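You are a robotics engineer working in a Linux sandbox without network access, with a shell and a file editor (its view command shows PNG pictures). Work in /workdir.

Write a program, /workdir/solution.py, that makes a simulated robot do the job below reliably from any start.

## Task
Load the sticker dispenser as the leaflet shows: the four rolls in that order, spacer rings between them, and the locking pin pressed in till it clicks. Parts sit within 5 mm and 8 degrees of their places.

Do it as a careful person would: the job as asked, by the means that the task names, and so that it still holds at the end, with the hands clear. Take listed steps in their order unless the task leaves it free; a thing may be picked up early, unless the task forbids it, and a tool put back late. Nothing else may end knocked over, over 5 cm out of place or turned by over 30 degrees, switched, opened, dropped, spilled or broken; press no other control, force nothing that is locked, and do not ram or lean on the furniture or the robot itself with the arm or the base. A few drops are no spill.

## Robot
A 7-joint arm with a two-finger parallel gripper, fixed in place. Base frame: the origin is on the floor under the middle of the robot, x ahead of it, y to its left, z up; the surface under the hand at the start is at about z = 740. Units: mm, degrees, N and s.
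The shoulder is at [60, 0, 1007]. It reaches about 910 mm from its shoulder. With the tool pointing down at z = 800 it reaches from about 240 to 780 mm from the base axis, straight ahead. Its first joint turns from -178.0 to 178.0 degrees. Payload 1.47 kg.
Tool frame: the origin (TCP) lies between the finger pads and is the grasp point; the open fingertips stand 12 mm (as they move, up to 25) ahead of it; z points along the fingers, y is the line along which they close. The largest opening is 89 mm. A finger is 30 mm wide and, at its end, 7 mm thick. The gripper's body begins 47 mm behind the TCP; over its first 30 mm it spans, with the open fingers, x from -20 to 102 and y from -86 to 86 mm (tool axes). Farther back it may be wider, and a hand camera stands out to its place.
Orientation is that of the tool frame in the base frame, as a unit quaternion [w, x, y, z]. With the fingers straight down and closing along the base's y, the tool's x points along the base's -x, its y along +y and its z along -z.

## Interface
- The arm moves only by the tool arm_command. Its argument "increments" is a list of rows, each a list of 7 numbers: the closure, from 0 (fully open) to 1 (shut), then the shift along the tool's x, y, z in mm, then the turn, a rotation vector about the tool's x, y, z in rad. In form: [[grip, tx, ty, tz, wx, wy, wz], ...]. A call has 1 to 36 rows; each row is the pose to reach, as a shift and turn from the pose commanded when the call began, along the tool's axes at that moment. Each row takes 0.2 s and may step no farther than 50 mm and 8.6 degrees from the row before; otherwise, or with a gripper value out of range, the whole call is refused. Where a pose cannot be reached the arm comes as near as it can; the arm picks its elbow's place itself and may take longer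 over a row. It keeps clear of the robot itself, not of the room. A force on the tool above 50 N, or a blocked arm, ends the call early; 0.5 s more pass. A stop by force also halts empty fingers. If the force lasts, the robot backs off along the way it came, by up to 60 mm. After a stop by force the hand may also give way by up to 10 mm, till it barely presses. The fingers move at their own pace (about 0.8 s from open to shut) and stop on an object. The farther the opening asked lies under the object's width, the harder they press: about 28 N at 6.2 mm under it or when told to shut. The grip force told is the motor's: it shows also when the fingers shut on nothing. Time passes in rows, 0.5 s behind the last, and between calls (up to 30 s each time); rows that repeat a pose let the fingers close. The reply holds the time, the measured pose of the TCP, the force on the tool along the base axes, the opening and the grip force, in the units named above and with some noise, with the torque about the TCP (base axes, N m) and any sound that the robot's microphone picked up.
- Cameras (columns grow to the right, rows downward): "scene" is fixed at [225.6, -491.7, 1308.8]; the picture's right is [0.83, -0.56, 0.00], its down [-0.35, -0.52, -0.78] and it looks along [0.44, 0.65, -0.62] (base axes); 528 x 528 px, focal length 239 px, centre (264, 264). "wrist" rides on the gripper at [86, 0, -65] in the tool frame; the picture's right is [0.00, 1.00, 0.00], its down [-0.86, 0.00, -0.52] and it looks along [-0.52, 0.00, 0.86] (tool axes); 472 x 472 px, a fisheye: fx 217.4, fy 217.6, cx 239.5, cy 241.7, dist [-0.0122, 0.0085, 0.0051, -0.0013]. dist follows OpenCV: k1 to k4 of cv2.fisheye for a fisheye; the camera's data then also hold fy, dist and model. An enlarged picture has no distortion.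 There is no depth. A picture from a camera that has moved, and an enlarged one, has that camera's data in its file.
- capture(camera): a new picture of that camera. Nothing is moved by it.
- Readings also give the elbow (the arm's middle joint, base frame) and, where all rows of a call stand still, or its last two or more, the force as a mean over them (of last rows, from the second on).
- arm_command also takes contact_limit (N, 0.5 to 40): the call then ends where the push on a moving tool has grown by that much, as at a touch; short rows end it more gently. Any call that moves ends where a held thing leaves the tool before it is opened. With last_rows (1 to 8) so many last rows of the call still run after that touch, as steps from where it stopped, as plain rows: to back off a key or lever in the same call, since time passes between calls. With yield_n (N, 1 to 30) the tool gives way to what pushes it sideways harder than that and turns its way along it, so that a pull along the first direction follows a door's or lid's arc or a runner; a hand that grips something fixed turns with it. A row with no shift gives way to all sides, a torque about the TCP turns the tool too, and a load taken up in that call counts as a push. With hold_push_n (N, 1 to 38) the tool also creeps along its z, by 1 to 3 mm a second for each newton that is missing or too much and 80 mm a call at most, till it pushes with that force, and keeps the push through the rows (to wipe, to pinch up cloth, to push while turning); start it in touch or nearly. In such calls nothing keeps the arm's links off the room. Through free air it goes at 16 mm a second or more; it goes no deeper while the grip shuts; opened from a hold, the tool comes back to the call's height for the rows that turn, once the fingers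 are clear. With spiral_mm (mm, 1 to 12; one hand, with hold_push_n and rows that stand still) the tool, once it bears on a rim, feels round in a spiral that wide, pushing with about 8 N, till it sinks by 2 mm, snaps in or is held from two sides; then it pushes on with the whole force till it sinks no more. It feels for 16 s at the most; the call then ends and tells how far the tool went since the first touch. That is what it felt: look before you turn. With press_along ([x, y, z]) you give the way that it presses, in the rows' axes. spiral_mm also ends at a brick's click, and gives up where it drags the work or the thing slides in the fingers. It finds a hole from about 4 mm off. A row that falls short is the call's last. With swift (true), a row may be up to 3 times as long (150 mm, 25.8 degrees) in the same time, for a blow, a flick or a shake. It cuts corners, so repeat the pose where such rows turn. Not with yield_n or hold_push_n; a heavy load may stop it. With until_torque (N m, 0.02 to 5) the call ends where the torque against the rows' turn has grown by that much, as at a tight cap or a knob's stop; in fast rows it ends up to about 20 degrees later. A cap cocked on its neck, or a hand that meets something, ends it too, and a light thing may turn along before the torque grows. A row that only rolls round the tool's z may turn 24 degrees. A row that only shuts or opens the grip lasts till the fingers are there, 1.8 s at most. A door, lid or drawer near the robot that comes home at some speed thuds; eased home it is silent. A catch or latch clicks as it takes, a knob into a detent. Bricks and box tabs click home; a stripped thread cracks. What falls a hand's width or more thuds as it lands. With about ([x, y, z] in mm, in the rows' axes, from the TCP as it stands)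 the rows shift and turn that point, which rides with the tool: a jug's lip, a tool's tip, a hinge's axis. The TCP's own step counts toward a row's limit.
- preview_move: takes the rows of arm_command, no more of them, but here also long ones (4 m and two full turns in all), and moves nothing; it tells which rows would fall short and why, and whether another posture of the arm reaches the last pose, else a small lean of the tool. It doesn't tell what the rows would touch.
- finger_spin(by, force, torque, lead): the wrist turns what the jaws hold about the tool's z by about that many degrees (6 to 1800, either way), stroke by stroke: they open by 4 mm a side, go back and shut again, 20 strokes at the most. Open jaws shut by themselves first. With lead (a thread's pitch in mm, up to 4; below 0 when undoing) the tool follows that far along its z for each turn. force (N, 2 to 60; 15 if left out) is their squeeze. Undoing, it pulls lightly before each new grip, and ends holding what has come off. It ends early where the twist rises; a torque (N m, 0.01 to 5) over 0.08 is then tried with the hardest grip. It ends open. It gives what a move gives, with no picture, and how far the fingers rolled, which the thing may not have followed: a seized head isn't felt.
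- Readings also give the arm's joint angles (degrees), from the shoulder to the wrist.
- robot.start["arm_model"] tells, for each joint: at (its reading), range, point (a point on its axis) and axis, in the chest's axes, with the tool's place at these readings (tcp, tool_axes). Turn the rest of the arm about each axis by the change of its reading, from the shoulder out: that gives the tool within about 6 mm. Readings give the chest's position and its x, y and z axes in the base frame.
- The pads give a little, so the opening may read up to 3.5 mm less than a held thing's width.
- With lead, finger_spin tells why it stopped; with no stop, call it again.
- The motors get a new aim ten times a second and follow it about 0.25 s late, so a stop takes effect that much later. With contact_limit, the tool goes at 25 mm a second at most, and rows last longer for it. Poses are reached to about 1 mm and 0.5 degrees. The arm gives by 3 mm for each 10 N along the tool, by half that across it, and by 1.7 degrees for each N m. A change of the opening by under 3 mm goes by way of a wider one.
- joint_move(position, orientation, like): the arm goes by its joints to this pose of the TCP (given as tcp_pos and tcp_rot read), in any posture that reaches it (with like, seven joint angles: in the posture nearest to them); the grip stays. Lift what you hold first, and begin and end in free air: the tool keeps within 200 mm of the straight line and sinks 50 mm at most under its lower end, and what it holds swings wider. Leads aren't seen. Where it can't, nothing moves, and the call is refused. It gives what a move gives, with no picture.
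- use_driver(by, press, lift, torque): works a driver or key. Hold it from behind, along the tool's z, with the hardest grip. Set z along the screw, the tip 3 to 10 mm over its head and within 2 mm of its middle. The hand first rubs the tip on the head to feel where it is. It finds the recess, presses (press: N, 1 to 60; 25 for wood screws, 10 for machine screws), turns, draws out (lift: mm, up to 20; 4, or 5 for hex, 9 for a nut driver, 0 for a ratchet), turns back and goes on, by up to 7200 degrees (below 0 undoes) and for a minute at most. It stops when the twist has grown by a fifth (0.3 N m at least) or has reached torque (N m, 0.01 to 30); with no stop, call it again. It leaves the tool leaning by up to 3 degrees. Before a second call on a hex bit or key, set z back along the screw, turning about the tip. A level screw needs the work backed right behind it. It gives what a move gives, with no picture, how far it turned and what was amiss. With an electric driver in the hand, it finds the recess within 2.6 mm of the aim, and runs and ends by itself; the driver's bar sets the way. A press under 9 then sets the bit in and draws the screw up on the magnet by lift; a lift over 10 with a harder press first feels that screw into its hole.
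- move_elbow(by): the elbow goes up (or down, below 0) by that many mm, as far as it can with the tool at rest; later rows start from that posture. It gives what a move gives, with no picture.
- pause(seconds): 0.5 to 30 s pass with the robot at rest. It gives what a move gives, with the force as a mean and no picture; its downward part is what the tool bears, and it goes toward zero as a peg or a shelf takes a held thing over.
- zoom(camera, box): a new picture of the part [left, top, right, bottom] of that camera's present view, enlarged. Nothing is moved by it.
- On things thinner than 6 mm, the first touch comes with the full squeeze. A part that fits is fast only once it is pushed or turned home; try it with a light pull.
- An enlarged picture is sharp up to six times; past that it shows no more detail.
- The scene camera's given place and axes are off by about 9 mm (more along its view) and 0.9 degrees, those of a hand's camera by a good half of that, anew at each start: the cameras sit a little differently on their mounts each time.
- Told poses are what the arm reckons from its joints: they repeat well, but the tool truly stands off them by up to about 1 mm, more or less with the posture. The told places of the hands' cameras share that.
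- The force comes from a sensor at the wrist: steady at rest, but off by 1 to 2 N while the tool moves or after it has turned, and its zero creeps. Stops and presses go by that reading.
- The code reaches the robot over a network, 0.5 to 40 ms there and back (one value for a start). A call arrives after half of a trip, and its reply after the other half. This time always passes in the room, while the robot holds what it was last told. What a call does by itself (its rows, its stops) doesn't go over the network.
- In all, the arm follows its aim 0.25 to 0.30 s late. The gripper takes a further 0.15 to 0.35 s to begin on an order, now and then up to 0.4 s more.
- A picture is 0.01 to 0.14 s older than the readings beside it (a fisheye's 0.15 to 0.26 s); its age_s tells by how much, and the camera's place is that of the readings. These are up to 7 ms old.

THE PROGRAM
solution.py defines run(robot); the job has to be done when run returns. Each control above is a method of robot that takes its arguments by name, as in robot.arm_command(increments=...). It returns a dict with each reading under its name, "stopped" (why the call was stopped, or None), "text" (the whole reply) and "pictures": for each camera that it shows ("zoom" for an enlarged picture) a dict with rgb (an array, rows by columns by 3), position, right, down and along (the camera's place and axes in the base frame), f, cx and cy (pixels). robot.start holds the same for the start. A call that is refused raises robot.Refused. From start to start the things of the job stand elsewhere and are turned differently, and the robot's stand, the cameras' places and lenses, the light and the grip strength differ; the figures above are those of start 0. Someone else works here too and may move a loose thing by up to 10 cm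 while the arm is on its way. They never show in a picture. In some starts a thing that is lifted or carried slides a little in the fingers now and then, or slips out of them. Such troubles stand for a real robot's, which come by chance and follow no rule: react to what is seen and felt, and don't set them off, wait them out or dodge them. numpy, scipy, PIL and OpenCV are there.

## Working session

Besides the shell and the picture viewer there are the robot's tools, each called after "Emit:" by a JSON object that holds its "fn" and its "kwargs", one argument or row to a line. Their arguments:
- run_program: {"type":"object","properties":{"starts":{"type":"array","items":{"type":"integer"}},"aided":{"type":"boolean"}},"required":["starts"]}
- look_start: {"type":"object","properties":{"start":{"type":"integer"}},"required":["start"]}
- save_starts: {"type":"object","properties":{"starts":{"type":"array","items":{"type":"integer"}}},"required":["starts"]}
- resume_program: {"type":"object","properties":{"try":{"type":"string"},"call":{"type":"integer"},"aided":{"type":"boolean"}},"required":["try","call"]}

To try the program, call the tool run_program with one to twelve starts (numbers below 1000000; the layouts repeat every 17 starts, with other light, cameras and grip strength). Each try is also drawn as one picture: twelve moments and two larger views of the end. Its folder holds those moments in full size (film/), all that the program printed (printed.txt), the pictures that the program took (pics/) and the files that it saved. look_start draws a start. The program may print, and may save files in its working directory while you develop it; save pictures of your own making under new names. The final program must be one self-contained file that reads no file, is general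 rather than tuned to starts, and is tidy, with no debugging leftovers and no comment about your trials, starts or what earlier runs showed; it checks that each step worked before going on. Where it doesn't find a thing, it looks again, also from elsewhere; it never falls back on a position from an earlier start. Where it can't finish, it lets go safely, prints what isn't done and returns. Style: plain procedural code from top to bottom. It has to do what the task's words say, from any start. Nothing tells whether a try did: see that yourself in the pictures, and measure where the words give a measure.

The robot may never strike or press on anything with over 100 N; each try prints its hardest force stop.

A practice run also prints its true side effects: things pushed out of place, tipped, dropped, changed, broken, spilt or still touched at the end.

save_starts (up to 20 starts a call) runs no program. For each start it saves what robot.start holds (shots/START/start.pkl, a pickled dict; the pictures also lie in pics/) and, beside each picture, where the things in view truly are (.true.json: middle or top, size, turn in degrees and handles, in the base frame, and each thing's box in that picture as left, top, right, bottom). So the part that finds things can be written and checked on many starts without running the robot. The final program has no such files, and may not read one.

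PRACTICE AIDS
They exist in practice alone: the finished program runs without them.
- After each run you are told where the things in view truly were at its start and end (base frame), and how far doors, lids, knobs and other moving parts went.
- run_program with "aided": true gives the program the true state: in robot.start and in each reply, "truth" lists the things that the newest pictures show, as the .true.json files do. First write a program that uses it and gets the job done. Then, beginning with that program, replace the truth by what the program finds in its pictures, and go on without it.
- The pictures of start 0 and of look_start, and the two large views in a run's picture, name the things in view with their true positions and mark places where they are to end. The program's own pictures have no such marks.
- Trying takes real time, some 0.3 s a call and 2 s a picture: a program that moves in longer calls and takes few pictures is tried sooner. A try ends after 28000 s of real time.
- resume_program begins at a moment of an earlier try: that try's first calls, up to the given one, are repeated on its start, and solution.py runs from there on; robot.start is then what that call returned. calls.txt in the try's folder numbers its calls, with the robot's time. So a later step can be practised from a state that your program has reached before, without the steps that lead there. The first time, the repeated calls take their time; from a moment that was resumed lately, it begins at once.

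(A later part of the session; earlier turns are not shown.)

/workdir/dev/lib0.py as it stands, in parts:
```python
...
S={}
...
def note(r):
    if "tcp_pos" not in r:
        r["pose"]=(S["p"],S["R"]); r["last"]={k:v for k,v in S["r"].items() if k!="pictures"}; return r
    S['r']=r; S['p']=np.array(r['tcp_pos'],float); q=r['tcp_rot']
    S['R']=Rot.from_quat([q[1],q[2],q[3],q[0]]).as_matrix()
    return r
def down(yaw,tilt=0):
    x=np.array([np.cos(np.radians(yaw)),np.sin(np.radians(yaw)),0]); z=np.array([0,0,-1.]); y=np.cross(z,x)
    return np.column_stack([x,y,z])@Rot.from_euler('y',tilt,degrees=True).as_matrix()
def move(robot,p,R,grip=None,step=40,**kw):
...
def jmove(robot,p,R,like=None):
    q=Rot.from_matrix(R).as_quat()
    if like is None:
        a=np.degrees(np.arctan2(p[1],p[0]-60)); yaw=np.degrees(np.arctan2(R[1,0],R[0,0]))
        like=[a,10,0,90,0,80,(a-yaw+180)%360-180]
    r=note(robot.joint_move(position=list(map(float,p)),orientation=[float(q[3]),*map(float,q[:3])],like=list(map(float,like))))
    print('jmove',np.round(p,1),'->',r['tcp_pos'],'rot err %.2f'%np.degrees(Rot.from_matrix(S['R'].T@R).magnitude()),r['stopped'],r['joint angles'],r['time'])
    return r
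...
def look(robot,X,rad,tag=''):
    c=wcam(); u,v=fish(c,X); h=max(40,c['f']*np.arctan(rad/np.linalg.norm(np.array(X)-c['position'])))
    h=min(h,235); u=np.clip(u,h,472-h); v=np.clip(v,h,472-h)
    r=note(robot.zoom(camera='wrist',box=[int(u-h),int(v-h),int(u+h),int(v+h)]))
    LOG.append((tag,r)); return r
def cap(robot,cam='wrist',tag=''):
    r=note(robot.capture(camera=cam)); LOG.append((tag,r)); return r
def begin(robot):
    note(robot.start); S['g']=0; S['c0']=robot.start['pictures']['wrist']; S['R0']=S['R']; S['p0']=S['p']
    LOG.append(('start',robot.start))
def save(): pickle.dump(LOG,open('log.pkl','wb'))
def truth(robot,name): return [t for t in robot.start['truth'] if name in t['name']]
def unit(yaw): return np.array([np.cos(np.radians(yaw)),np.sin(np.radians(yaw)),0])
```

Emit:
{"fn": "run_program", "kwargs": {
  "starts": [0],
  "aided": true
}}

```text
start 0: the program ran to its end; ended at 53 s after 62 calls; force stops 0; side effects: none; picture: runs/006_start0/film.png
truly, at the start (base frame, mm): sticker dispenser middle [555.0, 69.0, 794.0], turned -112.0 degrees; blue sticker roll middle [442.0, -248.0, 775.0], turned -180.0 degrees; spacer ring middle [559.0, 404.0, 777.0], turned 27.0 degrees; red sticker roll middle [441.0, -128.0, 775.0], turned -180.0 degrees; spacer ring middle [584.0, 355.0, 777.0], turned 27.0 degrees; yellow sticker roll middle [443.0, -308.0, 775.0], turned -180.0 degrees; spacer ring middle [609.0, 306.0, 777.0], turned 27.0 degrees; green sticker roll middle [442.0, -188.0, 775.0], turned -180.0 degrees; locking pin middle [443.0, -365.0, 782.0], turned -90.0 degrees
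truly, at the end (base frame, mm): sticker dispenser middle [555.0, 69.0, 794.0], turned -112.0 degrees; blue sticker roll middle [442.0, -248.0, 775.0], turned -180.0 degrees; spacer ring middle [559.0, 404.0, 777.0], turned 27.0 degrees; red sticker roll middle [441.0, -128.0, 775.0], turned -180.0 degrees; spacer ring middle [584.0, 355.0, 777.0], turned 27.0 degrees; yellow sticker roll middle [443.0, -308.0, 775.0], turned -180.0 degrees; spacer ring middle [609.0, 306.0, 777.0], turned 27.0 degrees; green sticker roll middle [442.0, -188.0, 775.0], turned -180.0 degrees; locking pin middle [443.0, -365.0, 782.0], turned -90.0 degrees; spacer cradle middle [584.0, 355.0, 747.0], turned -63.0 degrees; leaflet middle [843.0, 135.0, 873.0], turned -82.0 degrees
jmove [536.3  22.6 960. ] -> [536.1, 22.2, 959.9] rot err 0.26 None [23.2, 1.9, -20.9, 116.0, 1.1, 62.2, 113.9] 5.4
move [585.8  29.6 960. ] -> [586.1, 29.5, 960.0] rot err 0.33 None [-0.1, 0.2, -0.2] 88.8 0.1 [18.8, 11.6, -16.8, 104.4, 3.4, 64.5, 52.9]
move [604.5  76.  960. ] -> [604.2, 76.7, 960.1] rot err 0.37 None [0.0, 0.4, 0.1] 88.8 0.0 [15.5, 16.0, -8.6, 98.0, 2.8, 66.6, -1.8]
move [573.7 115.4 960. ] -> [573.7, 115.1, 959.9] rot err 0.26 None [0.1, -0.1, 0.0] 88.8 0.1 [13.3, 10.9, -0.7, 104.7, 0.0, 64.1, -55.3]
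move [524.2 108.4 960. ] -> [524.8, 108.1, 959.9] rot err 0.05 None [-0.2, 0.4, 0.1] 88.8 0.0 [10.3, 1.9, 2.8, 116.0, -0.1, 62.1, -114.9]
jmove [ 443. -348.  900.] -> [442.5, -348.4, 899.8] rot err 0.26 None [-17.0, 14.5, -27.2, 112.1, 8.2, 55.3, 41.8] 19.0
move [ 463. -328.  900.] -> [463.3, -327.9, 900.1] rot err 0.26 None [0.1, 0.2, 0.1] 88.8 0.0 [-24.2, 13.8, -15.9, 111.7, 4.4, 55.0, -42.3]
move [ 443. -308.  900.] -> [442.9, -307.8, 900.2] rot err 0.23 None [-0.1, -0.3, 0.2] 88.8 0.1 [-31.0, 8.3, -8.0, 118.4, 1.3, 53.3, -129.5]
move [ 442.9 -307.8  980.2] -> [443.2, -308.1, 980.3] rot err 0.16 None [0.0, 0.4, 0.0] 88.8 0.0 [-30.7, 3.6, -8.3, 110.5, 0.4, 65.8, -128.8]
jmove [593.1 337.2 920. ] -> [592.8, 337.6, 920.3] rot err 0.24 None [33.8, 34.3, -2.0, 77.0, 1.0, 68.9, 94.8] 31.8
move [601.8 364.1 920. ] -> [602.3, 364.0, 919.5] rot err 0.39 None [0.3, -0.1, 0.0] 88.8 0.0 [25.4, 40.0, 13.2, 68.9, -9.0, 71.8, 11.7]
move [602.3 364.  919.5] -> [602.3, 363.9, 919.4] rot err 0.16 None [0.0, 0.1, 0.1] 70.9 0.1 [25.4, 40.0, 13.2, 68.9, -9.0, 71.8, 11.7]
0.2 70.9
move [602.3 363.9 919.4] -> [602.3, 363.9, 919.4] rot err 0.00 None [0.2, -0.2, 0.1] 58.0 0.0 [25.4, 40.0, 13.2, 68.9, -9.0, 71.8, 11.7]
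0.35 58.0
move [602.3 363.9 919.4] -> [602.3, 364.0, 919.4] rot err 0.16 None [0.3, 0.1, -0.1] 44.9 0.1 [25.4, 40.0, 13.2, 68.9, -9.0, 71.8, 11.7]
0.5 44.9
move [602.3 364.  919.4] -> [602.3, 363.9, 919.4] rot err 0.16 None [0.3, 0.0, 0.0] 30.8 0.1 [25.4, 40.0, 13.2, 68.9, -9.0, 71.8, 11.7]
0.65 30.8
move [602.3 363.9 919.4] -> [602.3, 363.9, 919.4] rot err 0.00 None [0.4, 0.0, -0.1] 17.9 0.1 [25.4, 40.0, 13.2, 68.9, -9.0, 71.8, 11.7]
0.8 17.9
move [602.3 363.9 919.4] -> [602.3, 363.9, 919.4] rot err 0.00 None [0.2, -0.1, 0.0] 0.0 22.9 [25.4, 40.0, 13.2, 68.9, -9.0, 71.8, 11.7]
1.0 0.0
```

```bash
cd /workdir; ls runs/006_start0; cat > dev/util.py <<'EOF'
import pickle, numpy as np
from PIL import Image, ImageDraw
def mont(ims,out,cols,sz,labels=None):
    M=Image.new('RGB',(cols*sz,((len(ims)+cols-1)//cols)*sz))
    for i,a in enumerate(ims):
        im=Image.fromarray(np.ascontiguousarray(a).astype(np.uint8)).convert('RGB')
        k=sz/max(im.size); im=im.resize((int(im.size[0]*k),int(im.size[1]*k)),Image.LANCZOS)
        ImageDraw.Draw(im).text((3,3),str(labels[i]) if labels else str(i),fill=(255,0,255))
        M.paste(im,((i%cols)*sz,(i//cols)*sz))
    M.save(out)
def pic(r): return list(r['pictures'].values())[-1]
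EOF
cd dev; python3 -c "
from util import *
L=pickle.load(open('../runs/006_start0/log.pkl','rb'))
print([(i,t) for i,(t,r) in enumerate(L)])
print(L[1][1].keys(), L[1][1]['text'], L[2][1]['text'])
print([t for t in L[5][1]['truth'] if 'leaf' in t['name']])
I=[1,2,3,4,5,6,7,8,13,14,15,16]
mont([pic(L[i][1])['rgb'] for i in I],'/tmp/a.png',4,400,I)
"
```

```text
calls.txt
film
film.png
log.pkl
pics
printed.txt
solution.py
[(0, 'start'), (1, 'disp'), (2, 'disp'), (3, 'tip'), (4, 'upright'), (5, 'disp'), (6, 'disp'), (7, 'tip'), (8, 'upright'), (9, 'disp'), (10, 'disp'), (11, 'tip'), (12, 'upright'), (13, 'disp'), (14, 'disp'), (15, 'tip'), (16, 'upright'), (17, 'disp'), (18, 'disp'), (19, 'tip'), (20, 'upright'), (21, 'roll'), (22, 'roll'), (23, 'pin'), (24, 'roll'), (25, 'roll'), (26, 'pin'), (27, 'roll'), (28, 'roll'), (29, 'pin'), (30, 'ring'), (31, 'ring'), (32, 'ring'), (33, 'ring'), (34, 'grip'), (35, 'grip'), (36, 'grip'), (37, 'grip'), (38, 'grip'), (39, 'grip')]
dict_keys(['stopped', 'text', 'taken', 'truth', 'pictures', 'pose', 'last']) taken 1.86 times; it has an f, cx and cy of its own
[{'name': 'leaflet', 'centre': [843.0, 135.0, 873.0], 'size': [420.0, 193.0, 265.0], 'yaw': -82.0, 'tilt': 0, 'foot_top_z': [740.0, 1005.0]}]
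```

View /tmp/a.png

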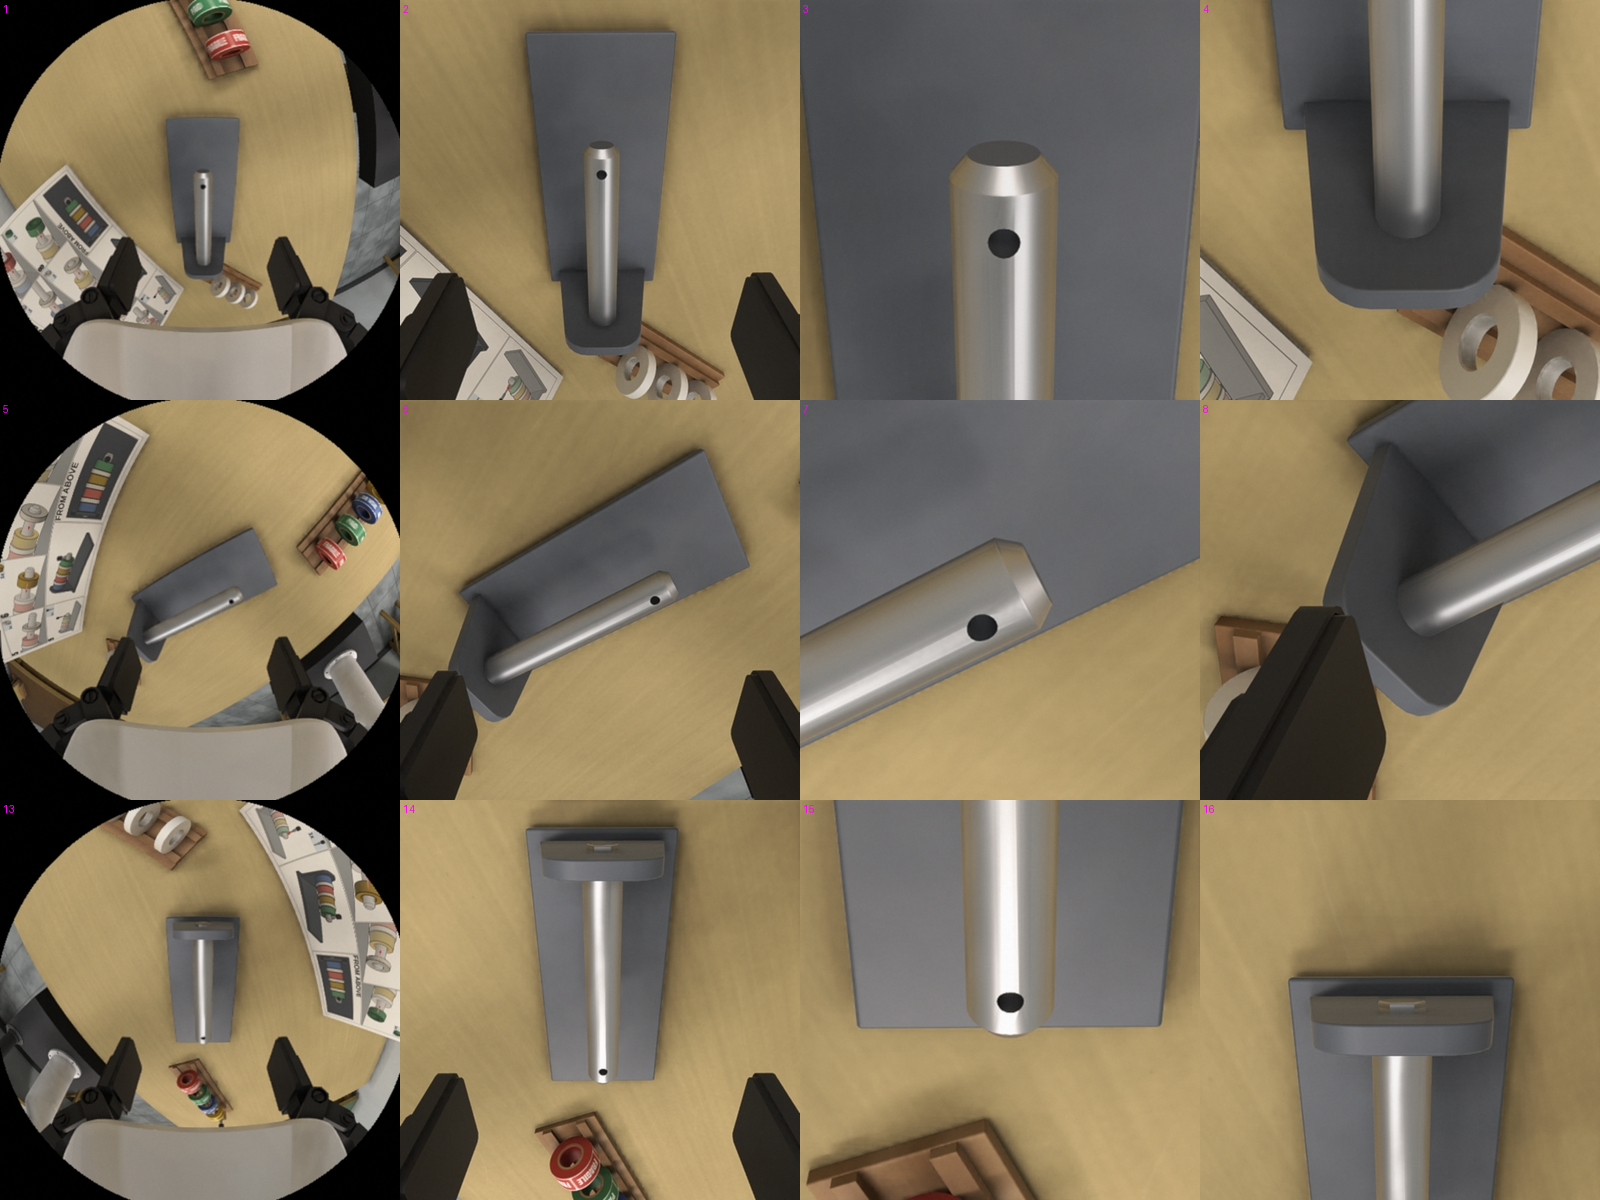

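```bash
cd /workdir/dev; python3 -c "
from util import *
L=pickle.load(open('../runs/006_start0/log.pkl','rb'))
I=[22,23,25,26,28,29,31,33,35,37,38,39]
mont([pic(L[i][1])['rgb'] for i in I],'/tmp/a.png',4,400,I)
"
```

```text
(no output)
```

View /tmp/a.png

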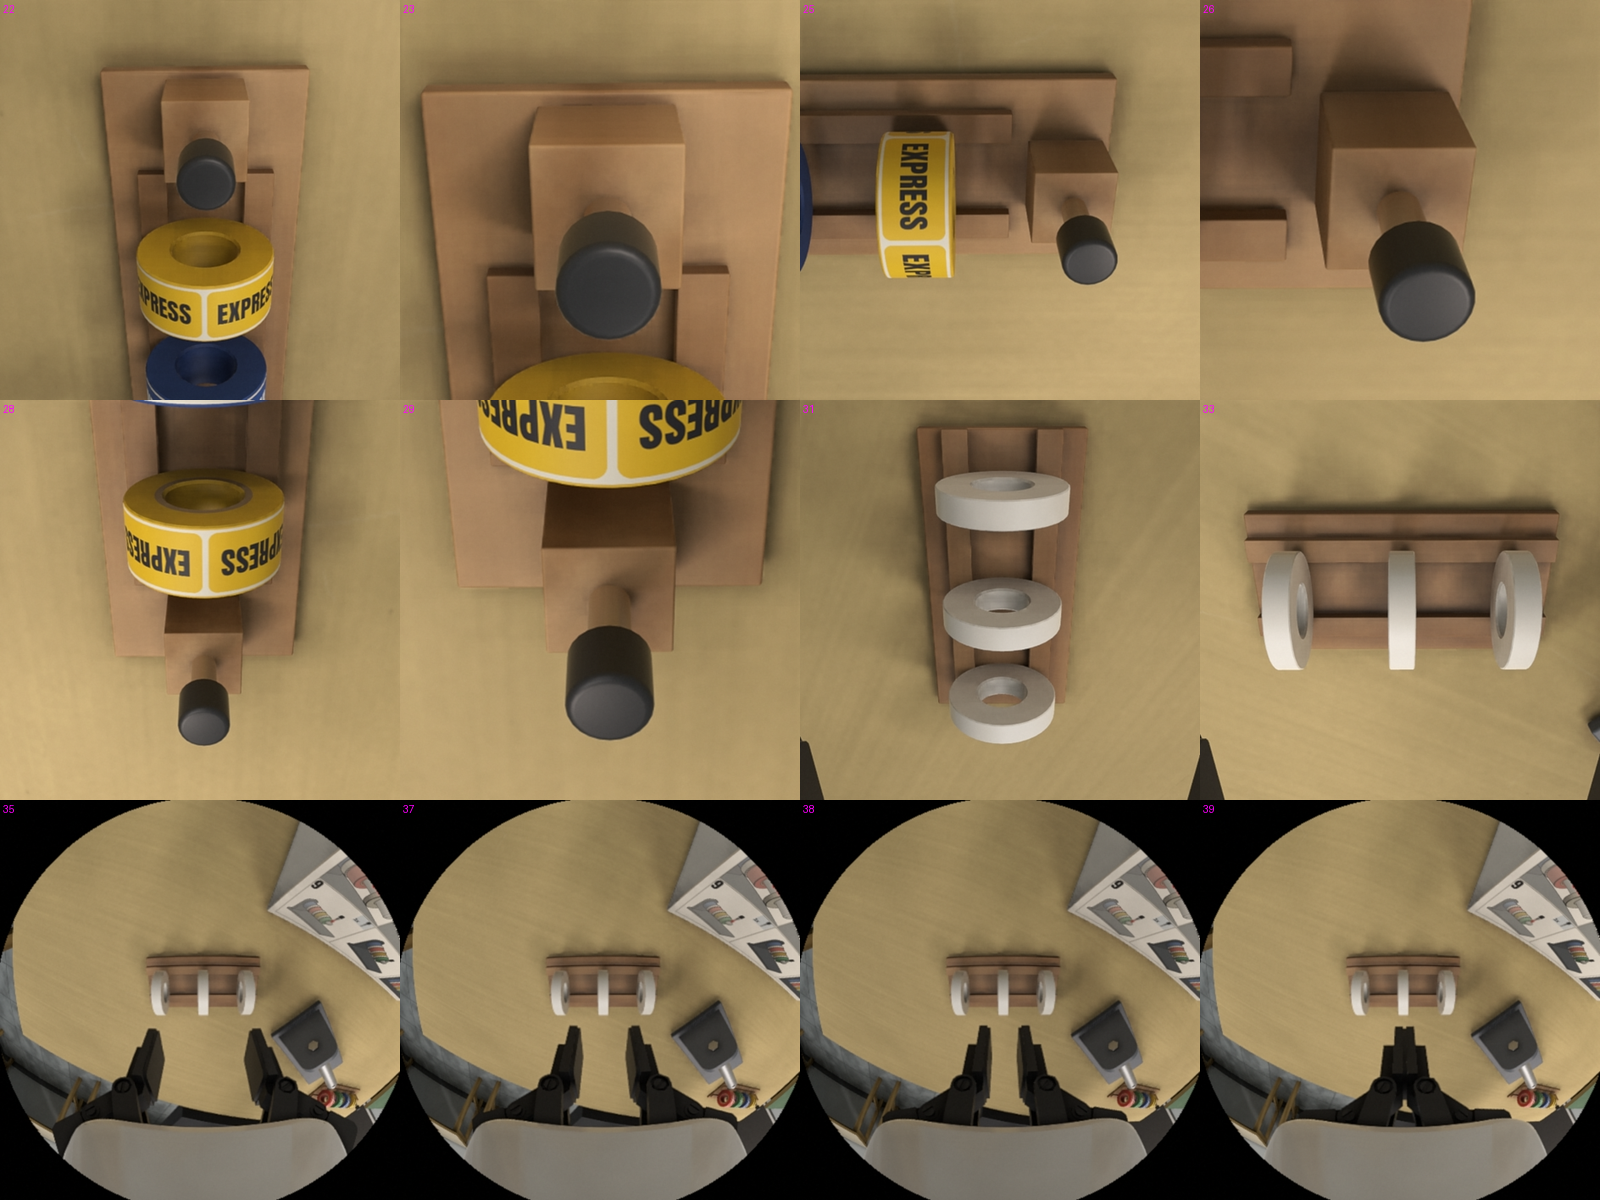

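```bash
cd /workdir/dev; cat > geo.py <<'EOF'
# offline geometry measurement by edge fitting with free shape parameters
from util import *
import cv2
from scipy.spatial.transform import Rotation as Rot
from scipy.ndimage import map_coordinates
def view_of(p,fix):
    R=np.column_stack([p['right'],p['down'],p['along']]); u,_,vt=np.linalg.svd(R); R=u@vt
    return dict(o=p['position']+R@fix[:3],R=R@Rot.from_rotvec(np.radians(fix[3:])).as_matrix(),f=p['f'],c=np.array([p['cx'],p['cy']]))
def project(v,X):
    d=(X-v['o'])@v['R']; return v['c']+v['f']*d[...,:2]/d[...,2:]
def line(a,b,n):
    a=np.array(a,float);b=np.array(b,float); s=(np.arange(n)+.5)/n*0.94+0.03
    return a+s[:,None]*(b-a),np.tile((b-a)/np.linalg.norm(b-a),(n,1))
def arc(c,u,v,r,n,a0=0,a1=360):
    a=np.radians(a0+(a1-a0)*(np.arange(n)+.5)/n)[:,None]; u=np.array(u,float);v=np.array(v,float)
    return np.array(c)+r*(np.cos(a)*u+np.sin(a)*v),-np.sin(a)*u+np.cos(a)*v
def flanks(a,b,r,eye,n):
    a=np.array(a,float);b=np.array(b,float); ax=(b-a)/np.linalg.norm(b-a); e=eye-a; e=e-ax*(e@ax); d=np.linalg.norm(e); e/=d; s=np.cross(ax,e)
    c=min(r/d,.99); return [line(a+r*(c*e+k*np.sqrt(1-c*c)*s),b+r*(c*e+k*np.sqrt(1-c*c)*s),n) for k in(-1,1)]
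def boxedges(lo,hi,n=12):
    E=[]
    for ax in range(3):
        o=[i for i in range(3) if i!=ax]
        for p in(lo,hi):
            for q in(lo,hi):
                a=np.zeros(3);a[o[0]]=p[o[0]];a[o[1]]=q[o[1]];b=a.copy();a[ax]=lo[ax];b[ax]=hi[ax]
                E.append(line(a,b,max(3,n if hi[ax]-lo[ax]>20 else 3)))
    return E
def hidden(P,eye,solids,m=0.5):
    D=eye-P; H=np.zeros(len(P),bool)
    for s in solids:
        if s[0]=='box':
            lo=np.array(s[1])+m;hi=np.array(s[2])-m
            with np.errstate(all='ignore'): t0=(lo-P)/D;t1=(hi-P)/D
            H|=np.maximum(np.minimum(t0,t1).max(1),0)<np.minimum(np.maximum(t0,t1).min(1),1)
        else:
            a=np.array(s[1],float);b=np.array(s[2],float);r=s[3]-m;L=np.linalg.norm(b-a);ax=(b-a)/L
            p=P-a;pa=p@ax;da=D@ax;pr=p-pa[:,None]*ax;dr=D-da[:,None]*ax
            A=(dr*dr).sum(1);B=(pr*dr).sum(1);C=(pr*pr).sum(1)-r*r;q=B*B-A*C;sq=np.sqrt(np.maximum(q,0))
            with np.errstate(all='ignore'): u0=(m-pa)/da;u1=(L-m-pa)/da
            H|=(q>0)&(np.maximum(np.maximum((-B-sq)/A,np.minimum(u0,u1)),0)<np.minimum(np.minimum((-B+sq)/A,np.maximum(u0,u1)),1))
    return H
def search(img,uv,n,W):
    s=np.arange(-W-1,W+1.01,0.5); t=np.stack([-n[:,1],n[:,0]],1)
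    prof=0
    for k in(-2,0,2):
        q=(uv[:,None]+s[None,:,None]*n[:,None]+k*t[:,None]).astype(np.float32)
        prof=prof+cv2.remap(img,q[...,0],q[...,1],cv2.INTER_LINEAR,borderMode=cv2.BORDER_REPLICATE)/3
    g=np.linalg.norm(prof[:,4:]-prof[:,:-4],axis=2)/2; s=s[2:-2]
    pk=(g[:,1:-1]>=g[:,:-2])&(g[:,1:-1]>g[:,2:])
    sc=np.where(pk,np.sqrt(g[:,1:-1])*np.exp(-(s[1:-1]/W)**2),0); j=sc.argmax(1)+1; i=np.arange(len(uv))
    a,b,c=g[i,j-1],g[i,j],g[i,j+1]; off=s[j]+0.5*np.clip(0.5*(a-c)/(a-2*b+c-1e-9),-.5,.5)
    return off,np.where(sc.max(1)>0,b,0)
PIX=0.5
def fit(items,par,free,Ws,out=None,prior=None):
    # items: list of (pic, model) ; model(par,eye)->(edges,solids) in world via pose
    def ev(par,pic,model):
        v=view_of(pic,np.array([par['f%d'%i] for i in range(6)])); v['c']=v['c']-PIX
        R,t=model[0](par); eye=(v['o']-t)@R; E,So=model[1](par,eye)
        P=np.vstack([e[0] for e in E]);T=np.vstack([e[1] for e in E])
        return project(v,P@R.T+t),project(v,(P+.1*T)@R.T+t),P,eye,So,v
    imgs=[cv2.GaussianBlur(p['rgb'].astype(np.float32),(0,0),0.8) for p,_ in items]
    for W in Ws:
        data=[]
        for (pic_,model),img in zip(items,imgs):
            uv,u2,P,eye,So,v=ev(par,pic_,model); t=u2-uv; t/=np.linalg.norm(t,axis=1)[:,None]; n=np.stack([-t[:,1],t[:,0]],1)
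            ok=~hidden(P,eye,So)&(uv>3).all(1)&(uv<468).all(1)
            k=v['f']/np.linalg.norm(P-eye,axis=1).mean()
            off,g=search(img,uv,n,max(2,int(round(W*k)))); ok&=g>1.5
            data.append((ok,uv+off[:,None]*n,n,k,np.minimum(g/8,1)))
        def res(par): return np.concatenate([(((ev(par,p,m)[0]-d[1])*d[2]).sum(1)/d[3])[d[0]] for (p,m),d in zip(items,data)])
        w0=np.concatenate([d[4][d[0]] for d in data]); r=res(par)
        J=np.stack([(res({**par,k:par[k]+.01})-r)/.01 for k in free],1); x=np.zeros(len(free))
        for _ in range(6):
            e=r+J@x; w=w0/(1+(e/(0.3*W))**2)**2
            H=J.T@(J*w[:,None])+0.05*np.eye(len(free)); x=-np.linalg.solve(H,J.T@(w*r))
        for k,d in zip(free,x): par[k]+=d
    print('rms',np.sqrt(np.average(e**2,weights=w)),'med',np.median(abs(e)),{k:round(float(par[k]),2) for k in free})
    ims=[]
    for (p,m),d in zip(items,data):
        uv,_,P,eye,So,v=ev(par,p,m); im=cv2.resize(p['rgb'],None,fx=2,fy=2,interpolation=cv2.INTER_CUBIC)
        for q in uv[~hidden(P,eye,So)]:
            if abs(q).max()<2000: cv2.circle(im,tuple(int(round(x)) for x in (q*2+.5)*4),6,(255,0,255),-1,cv2.LINE_AA,2)
        ims.append(im)
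    return ims
X,Y,Z=np.eye(3)
def disp(p,eye):
    E=boxedges([-p['L'],-p['W'],0],[p['L'],p['W'],p['T']],30); h=p['h']; w=p['uw'];top=p['top'];cr=p['cr']
    for x in(p['u0'],p['u1']):
        E+=[line([x,-w+cr,top],[x,w-cr,top],10),line([x,-w,p['T']],[x,w,p['T']],10)]
        for s in(-1,1): E+=[line([x,s*w,p['T']],[x,s*w,top-cr],14),arc([x,s*(w-cr),top-cr],s*Y,Z,cr,5,0,90)]
    E+=flanks([p['u1'],0,h],[p['tip']-p['ch'],0,h],p['r'],eye,40)
    E+=[arc([p['tip']-p['ch'],0,h],Y,Z,p['r'],30),arc([p['tip'],0,h],Y,Z,p['r2'],30),arc([p['u1'],0,h],Y,Z,p['r'],20)]
    P,T=arc([p['hx'],0,h],X,Y,p['hr'],24); P[:,2]=h+np.sqrt(p['r']**2-P[:,1]**2); E.append((P,T))
    So=[('box',[-p['L'],-p['W'],0],[p['L'],p['W'],p['T']]),('box',[p['u0'],-w,0],[p['u1'],w,top-cr]),('box',[p['u0'],-w+cr,0],[p['u1'],w-cr,top]),('cyl',[p['u0'],0,h],[p['tip']-p['ch'],0,h],p['r']),('cyl',[p['u0'],0,h],[p['tip'],0,h],p['r2'])]
    So+=[('cyl',[p['u0'],s*(w-cr),top-cr],[p['u1'],s*(w-cr),top-cr],cr) for s in(-1,1)]
    return E,So
def planar(n): return lambda p:(Rot.from_euler('z',p[n+'a'],degrees=True).as_matrix(),np.array([p[n+'x'],p[n+'y'],p[n+'z']]))
F=['f%d'%i for i in range(6)]
EOF
cat > geo1.py <<'EOF'
from geo import *
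L=pickle.load(open('../runs/006_start0/log.pkl','rb'))
par=dict(dx=555,dy=69,dz=740,da=-112,L=120,W=55,T=10,u0=-114,u1=-102,uw=45,top=109,cr=16,h=72,r=11,r2=8,ch=6,tip=60,hx=42,hr=3.3,**{k:0 for k in F})
I=[2,6,10,14,18]
items=[(pic(L[i][1]),(planar('d'),disp)) for i in I]
ims=fit(items,par,['dx','dy','da']+F,[10,8,6,4,3])
ims=fit(items,par,['dx','dy','da','T','u0','u1','uw','cr','h','r','tip','hx']+F,[6,5,4,3,2,1.5])
mont(ims[:4],'/tmp/a.png',2,600)
EOF
python3 geo1.py
```

```text
rms 0.4558940988441715 med 0.5372671577921542 {'dx': 556.83, 'dy': 69.17, 'da': -110.8, 'f0': -3.69, 'f1': -3.45, 'f2': -3.64, 'f3': -0.31, 'f4': 0.5, 'f5': -0.89}
rms 0.20916244964188416 med 0.21818806395638385 {'dx': 555.89, 'dy': 68.23, 'da': -109.17, 'T': -0.0, 'u0': -116.29, 'u1': -104.28, 'uw': 41.21, 'cr': 28.61, 'h': 62.2, 'r': 12.33, 'tip': 58.04, 'hx': 41.77, 'f0': -8.26, 'f1': -5.64, 'f2': 2.24, 'f3': 0.06, 'f4': 1.46, 'f5': -2.18}
```

View /tmp/a.png

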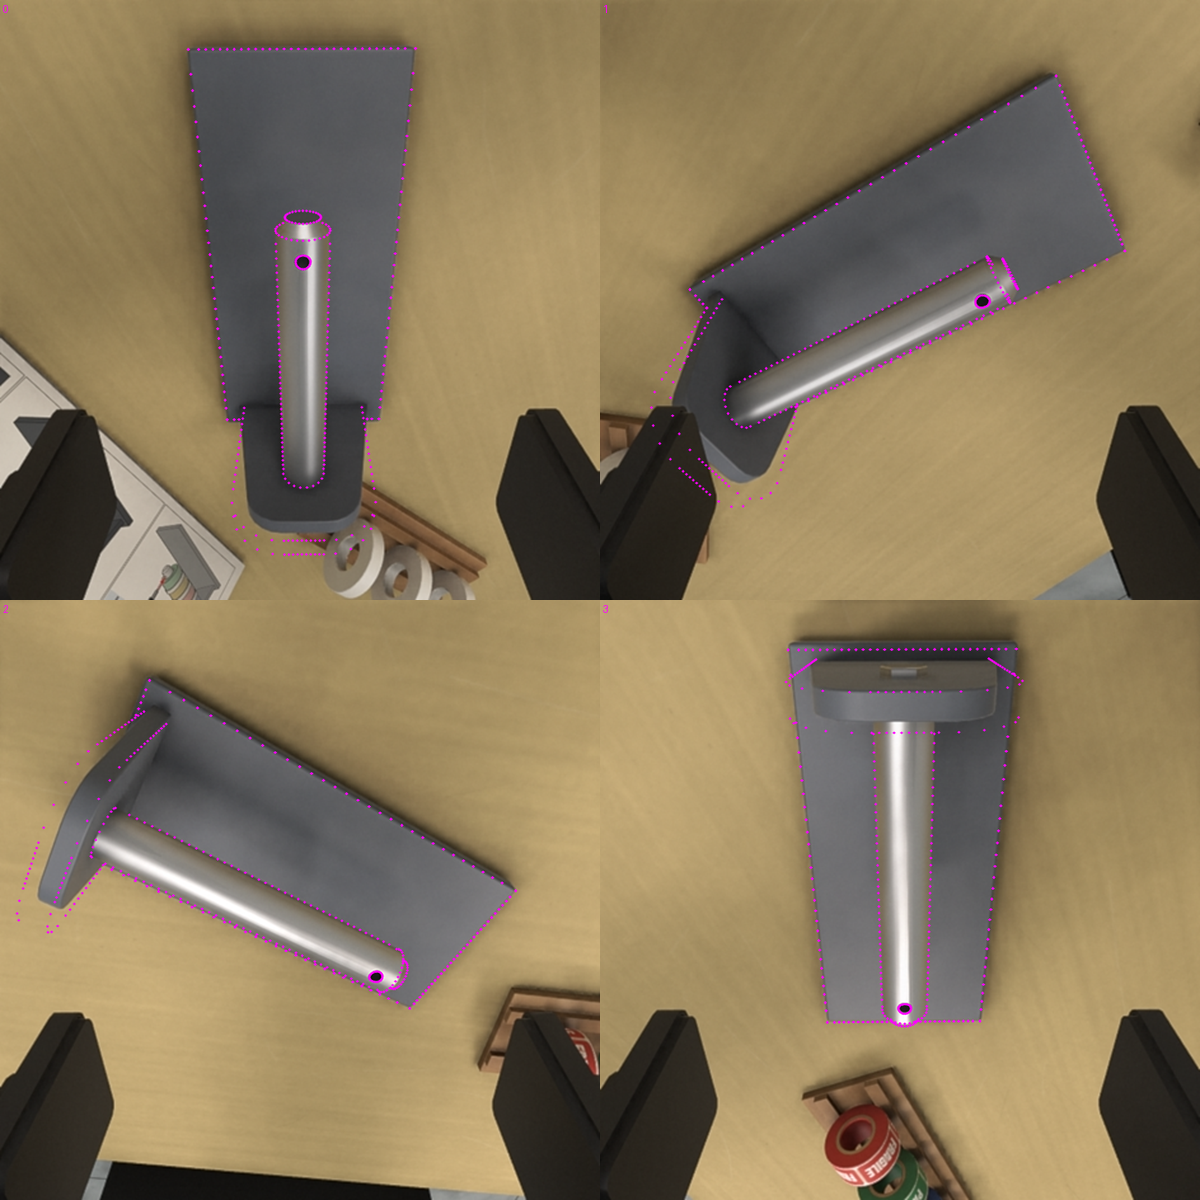

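```bash
cd /workdir/dev; python3 - <<'EOF'
s=open('geo.py').read()
s=s.replace("line([x,-w,p['T']],[x,w,p['T']],10)]","line([x,-p['ub'],p['T']],[x,p['ub'],p['T']],10)]").replace("line([x,s*w,p['T']],[x,s*w,top-cr],14)","line([x,s*p['ub'],p['T']],[x,s*w,top-cr],14)")
open('geo.py','w').write(s)
EOF
cat > geo1.py <<'EOF'
from geo import *
L=pickle.load(open('../runs/006_start0/log.pkl','rb'))
par=dict(dx=555,dy=69,dz=740,da=-112,L=120,W=55,T=10,u0=-114,u1=-102,uw=36,ub=45,top=109,cr=18,h=73,r=11.5,r2=8,ch=6,tip=58,hx=42,hr=3.3,**{k:0 for k in F})
I=[2,6,10,14,18]
items=[(pic(L[i][1]),(planar('d'),disp)) for i in I]
ims=fit(items,par,['dx','dy']+F,[10,8,6,4,3])
ims=fit(items,par,['dx','dy','u0','u1','uw','ub','cr','h','r','tip','hx']+F,[6,5,4,3,2,1.5])
I+=[3,7,11,15,19,4,16]
items=[(pic(L[i][1]),(planar('d'),disp)) for i in I]
ims=fit(items,par,['dx','dy','T','top','u0','u1','uw','ub','cr','h','r','tip','hx','r2','ch','hr']+F,[2,2,1.5,1.5,1,1,.7,.7])
pickle.dump(par,open('par1.pkl','wb'))
mont([ims[i] for i in (0,1,2,3,5,6)],'/tmp/a.png',3,520)
EOF
python3 geo1.py
```

```text
rms 0.48415365504457303 med 0.6380398371577358 {'dx': 556.36, 'dy': 68.69, 'f0': -1.83, 'f1': -0.86, 'f2': -4.82, 'f3': 0.08, 'f4': 0.06, 'f5': 0.28}
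rms 0.23253223188088762 med 0.2942215129047225 {'dx': 555.85, 'dy': 67.92, 'u0': -114.32, 'u1': -104.81, 'uw': 33.69, 'ub': 45.59, 'cr': 24.06, 'h': 73.71, 'r': 12.3, 'tip': 57.51, 'hx': 41.29, 'f0': -0.93, 'f1': 2.33, 'f2': -7.36, 'f3': 0.57, 'f4': -0.1, 'f5': 0.26}
rms 0.11695771625618226 med 0.20805226379995473 {'dx': 555.85, 'dy': 68.15, 'T': 12.61, 'top': 109.74, 'u0': -113.92, 'u1': -104.47, 'uw': 33.32, 'ub': 45.45, 'cr': 20.76, 'h': 75.41, 'r': 12.22, 'tip': 57.42, 'hx': 41.36, 'r2': 8.03, 'ch': 4.85, 'hr': 3.32, 'f0': -0.95, 'f1': 3.12, 'f2': -8.85, 'f3': 0.49, 'f4': -0.08, 'f5': 0.23}
```

View /tmp/a.png

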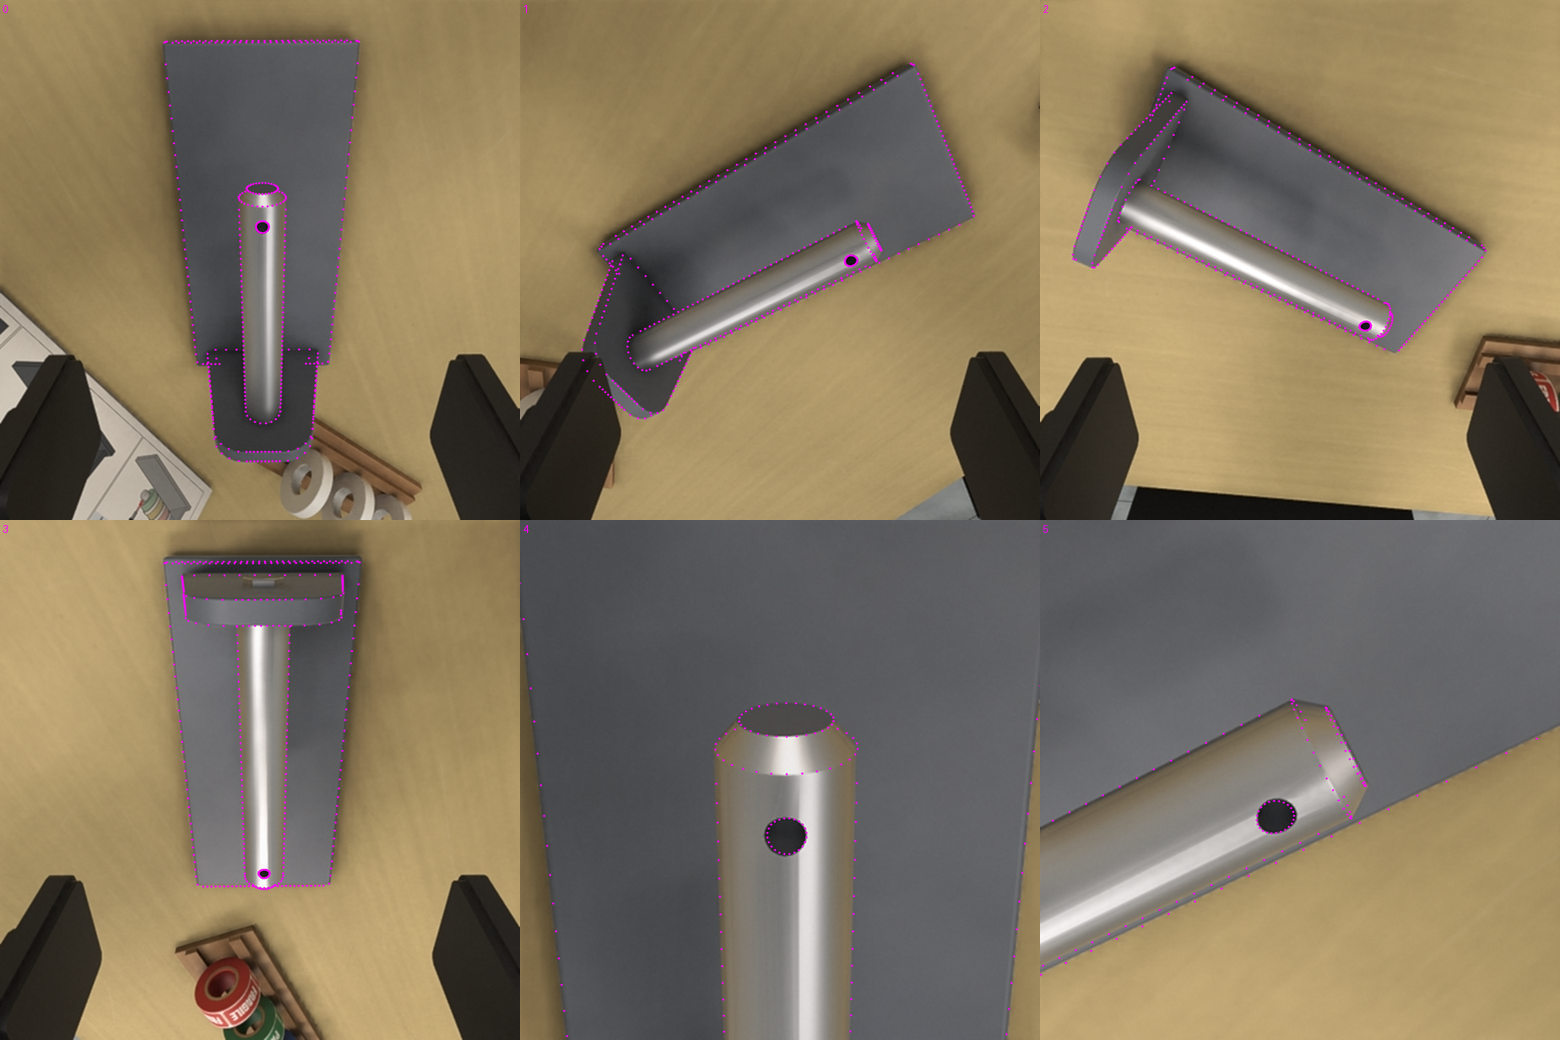

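```bash
cd /workdir
cat dev/lib0.py > solution.py; cat >> solution.py <<'EOF'
def side(p,yaw):
    a=np.degrees(np.arctan2(p[1],p[0]-60)); return (a-yaw+180)%360-180
def tr(r,name): return [(t['centre'],t['yaw'],t['tilt']) for t in r['truth'] if name in t['name']]
def run(robot):
    begin(robot)
    D=truth(robot,'dispenser')[0]; c=np.array(D['centre']); c[2]=815; yaw=D['yaw']; u=unit(yaw)
    rings=truth(robot,'ring')
    parts=[truth(robot,'blue')[0],rings[0],truth(robot,'red')[0],rings[1],truth(robot,'yellow')[0],rings[2],truth(robot,'green')[0]]
    x=-104; up=np.array([0,0,1.])
    for t in parts:
        hw=t['size'][2]/2; off=4.5 if hw>10 else 10
        p=np.array(t['centre']); y=t['yaw']+90
        if abs(side(p,y))>90: y+=180
        R=down(y); g=p-unit(y)*off+8*up
        jmove(robot,g+110*up,R); move(robot,g+110*up,R,grip=0.12); look(robot,p,50,'pre')
        move(robot,g+30*up,R); move(robot,g,R)
        move(robot,g,R,grip=1); r=robot.pause(seconds=0.5)
        look(robot,p,45,'held0')
        move(robot,g+110*up,R); look(robot,p+110*up,45,'held')
        R=down(yaw+180); q=c+u*(57+hw+off+10)+8*up
        jmove(robot,q+75*up,R); move(robot,q,R); move(robot,q,R); cap(robot,tag='thread'); r=look(robot,c+u*65,50,'thread')
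        print(tr(r,t['name']),tr(r,'disp'))
        move(robot,c+u*(40+off)+8*up,R,step=5,contact_limit=10); print(robot.pause(seconds=0.5)['text'].split('grip_width')[0].split('tcp_rot')[1].replace('\n',' '))
        r=move(robot,c+u*(x+hw+off-3)+8*up,R,step=5,contact_limit=8); print(r['stopped'],(S['p']-c)@u-off-hw,x)
        move(robot,S['p'],R,grip=0.12); move(robot,S['p']+u*5+90*up,R); r=look(robot,c+u*(x+hw),60,'placed'); print(tr(r,t['name']),tr(r,'disp'))
        x+=2*hw
    t=truth(robot,'pin')[0]; p=np.array(t['centre']); p[2]=814+24-17
    R=down(0); jmove(robot,p+80*up,R); move(robot,p+80*up,R,grip=0.5); move(robot,p,R); move(robot,p,R); move(robot,p,R,grip=1); robot.pause(seconds=.5)
    look(robot,p-20*up,40,'pin0');move(robot,p+80*up,R); look(robot,p+45*up,45,'pin')
    R=down(yaw); q=c+u*41; q[2]=827+63+7+8
    jmove(robot,q+30*up,R); move(robot,q,R); move(robot,q,R); r=look(robot,q-50*up,50,'pinhole'); print(tr(r,'pin'))
    for k in range(14):
        r=move(robot,q-up*(8+3*k),R,step=3,contact_limit=15); print([l for l in r['text'].split('\n') if 'sound' in l or 'click' in l])
        if r['stopped']: break
    r=robot.arm_command(increments=[[1,0,0,0,0,0,0]]*10,hold_push_n=25); note(r); print(r['text'])
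    r=look(robot,q-70*up,50,'pinin'); print(tr(r,'pin'))
    move(robot,S['p'],R,grip=0.5); move(robot,S['p']+60*up,R); r=look(robot,c,100,'end'); print(r['truth'])
    save()
EOF
```

```text
(no output)
```

Emit:
{"fn": "run_program", "kwargs": {
  "starts": [0],
  "aided": true
}}

```text
start 0: the program ran to its end; ended at 210 s after 179 calls; force stops 0; side effects: none; picture: runs/007_start0/film.png
truly, at the start (base frame, mm): sticker dispenser middle [555.0, 69.0, 794.0], turned -112.0 degrees; blue sticker roll middle [442.0, -248.0, 775.0], turned -180.0 degrees; spacer ring middle [559.0, 404.0, 777.0], turned 27.0 degrees; red sticker roll middle [441.0, -128.0, 775.0], turned -180.0 degrees; spacer ring middle [584.0, 355.0, 777.0], turned 27.0 degrees; yellow sticker roll middle [443.0, -308.0, 775.0], turned -180.0 degrees; spacer ring middle [609.0, 306.0, 777.0], turned 27.0 degrees; green sticker roll middle [442.0, -188.0, 775.0], turned -180.0 degrees; locking pin middle [443.0, -365.0, 782.0], turned -90.0 degrees
truly, at the end (base frame, mm): sticker dispenser middle [555.0, 69.0, 794.0], turned -112.0 degrees; blue sticker roll middle [589.0, 152.0, 814.0], turned -22.0 degrees; spacer ring middle [582.0, 135.0, 814.0], turned -22.0 degrees; red sticker roll middle [575.0, 118.0, 814.0], turned -22.0 degrees; spacer ring middle [568.0, 101.0, 814.0], turned 158.0 degrees; yellow sticker roll middle [561.0, 84.0, 814.0], turned -22.0 degrees; spacer ring middle [554.0, 66.0, 814.0], turned -22.0 degrees; green sticker roll middle [546.0, 47.0, 814.0], turned -22.0 degrees; locking pin middle [540.0, 30.0, 831.0], turned 160.0 degrees; leaflet middle [843.0, 135.0, 873.0], turned -82.0 degrees; roll cradle middle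 [442.0, -238.0, 759.0], turned -90.0 degrees; spacer cradle middle [584.0, 355.0, 747.0], turned -63.0 degrees
e: 207.4
tcp_pos: [540.8, 31.5, 864.2]
tcp_rot: [0.003, -0.56, 0.829, -0.002]
wrist_force: [-1.2, -0.5, 24.4]
mean force: [-1.5, -0.58, 25.47]
ft_torque: [0.1, -0.04, 0.01]
grip_width: 17.6
grip_force: 27.6
joint angles: [-1.1, 9.7, 5.0, 123.3, -1.3, 46.6, 116.6]
elbow: [161.0, 2.9, 1287.1]
joints allow a turn about the tool's z of: [60.0, -300.0]
chest position: [-0.5, 0.2, 1007.0]
chest axes: [[1.0, 0.0, 0.0005], [0.0, 1.0, 0.0], [-0.0005, 0.0, 1.0]]
[([540.0, 31.0, 831.0], 160.0, 2)]
move [540.8  31.5 864.2] -> [538.6, 29.3, 851.6] rot err 0.83 None [4.7, -1.2, 3.7] 45.2 3.0 [-1.0, 11.0, 4.7, 123.7, -1.5, 45.8, 117.1]
move [538.6  29.3 911.6] -> [535.8, 30.8, 907.1] rot err 0.87 None [0.1, 0.0, 0.1] 43.9 0.1 [-1.0, 5.7, 4.7, 120.3, -0.5, 54.7, 115.6]
[{'name': 'sticker dispenser', 'centre': [555.0, 69.0, 794.0], 'size': [240.0, 110.0, 109.0], 'yaw': -112.0, 'tilt': 0, 'foot_top_z': [740.0, 849.0]}, {'name': 'blue sticker roll', 'centre': [589.0, 152.0, 814.0], 'size': [54.0, 54.0, 25.0], 'yaw': -22.0, 'tilt': 90, 'foot_top_z': [786.0, 841.0]}, {'name': 'spacer ring', 'centre': [582.0, 135.0, 814.0], 'size': [58.0, 58.0, 12.0], 'yaw': -22.0, 'tilt': 90, 'foot_top_z': [784.0, 843.0]}, {'name': 'red sticker roll', 'centre': [575.0, 118.0, 814.0], 'size': [54.0, 54.0, 25.0], 'yaw': -22.0, 'tilt': 90, 'foot_top_z': [786.0, 841.0]}, {'name': 'spacer ring', 'centre': [568.0, 101.0, 814.0], 'size': [58.0, 58.0, 12.0], 'yaw': 158.0, 'tilt': 90, 'foot_top_z': [785.0, 843.0]}, {'name': 'yellow sticker roll', 'centre': [561.0, 84.0, 814.0], 'size': [54.0, 54.0, 25.0], 'yaw': -22.0, 'tilt': 90, 'foot_top_z': [783.0, 845.0]}, {'name': 'spacer ring', 'centre': [554.0, 66.0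, 814.0], 'size': [58.0, 58.0, 12.0], 'yaw': -22.0, 'tilt': 90, 'foot_top_z': [784.0, 843.0]}, {'name': 'green sticker roll', 'centre': [546.0, 47.0, 814.0], 'size': [54.0, 54.0, 25.0], 'yaw': -22.0, 'tilt': 90, 'foot_top_z': [786.0, 842.0]}, {'name': 'locking pin', 'centre': [540.0, 30.0, 831.0], 'size': [18.0, 18.0, 63.0], 'yaw': 160.0, 'tilt': 0, 'foot_top_z': [800.0, 863.0]}, {'name': 'leaflet', 'centre': [843.0, 135.0, 873.0], 'size': [420.0, 193.0, 265.0], 'yaw': -82.0, 'tilt': 0, 'foot_top_z': [740.0, 1005.0]}, {'name': 'roll cradle', 'centre': [442.0, -238.0, 759.0], 'size': [290.0, 80.0, 38.0], 'yaw': -90.0, 'tilt': 0, 'foot_top_z': [740.0, 778.0]}, {'name': 'spacer cradle', 'centre': [584.0, 355.0, 747.0], 'size': [160.0, 80.0, 13.0], 'yaw': -63.0, 'tilt': 0, 'foot_top_z': [740.0, 753.0]}]
```

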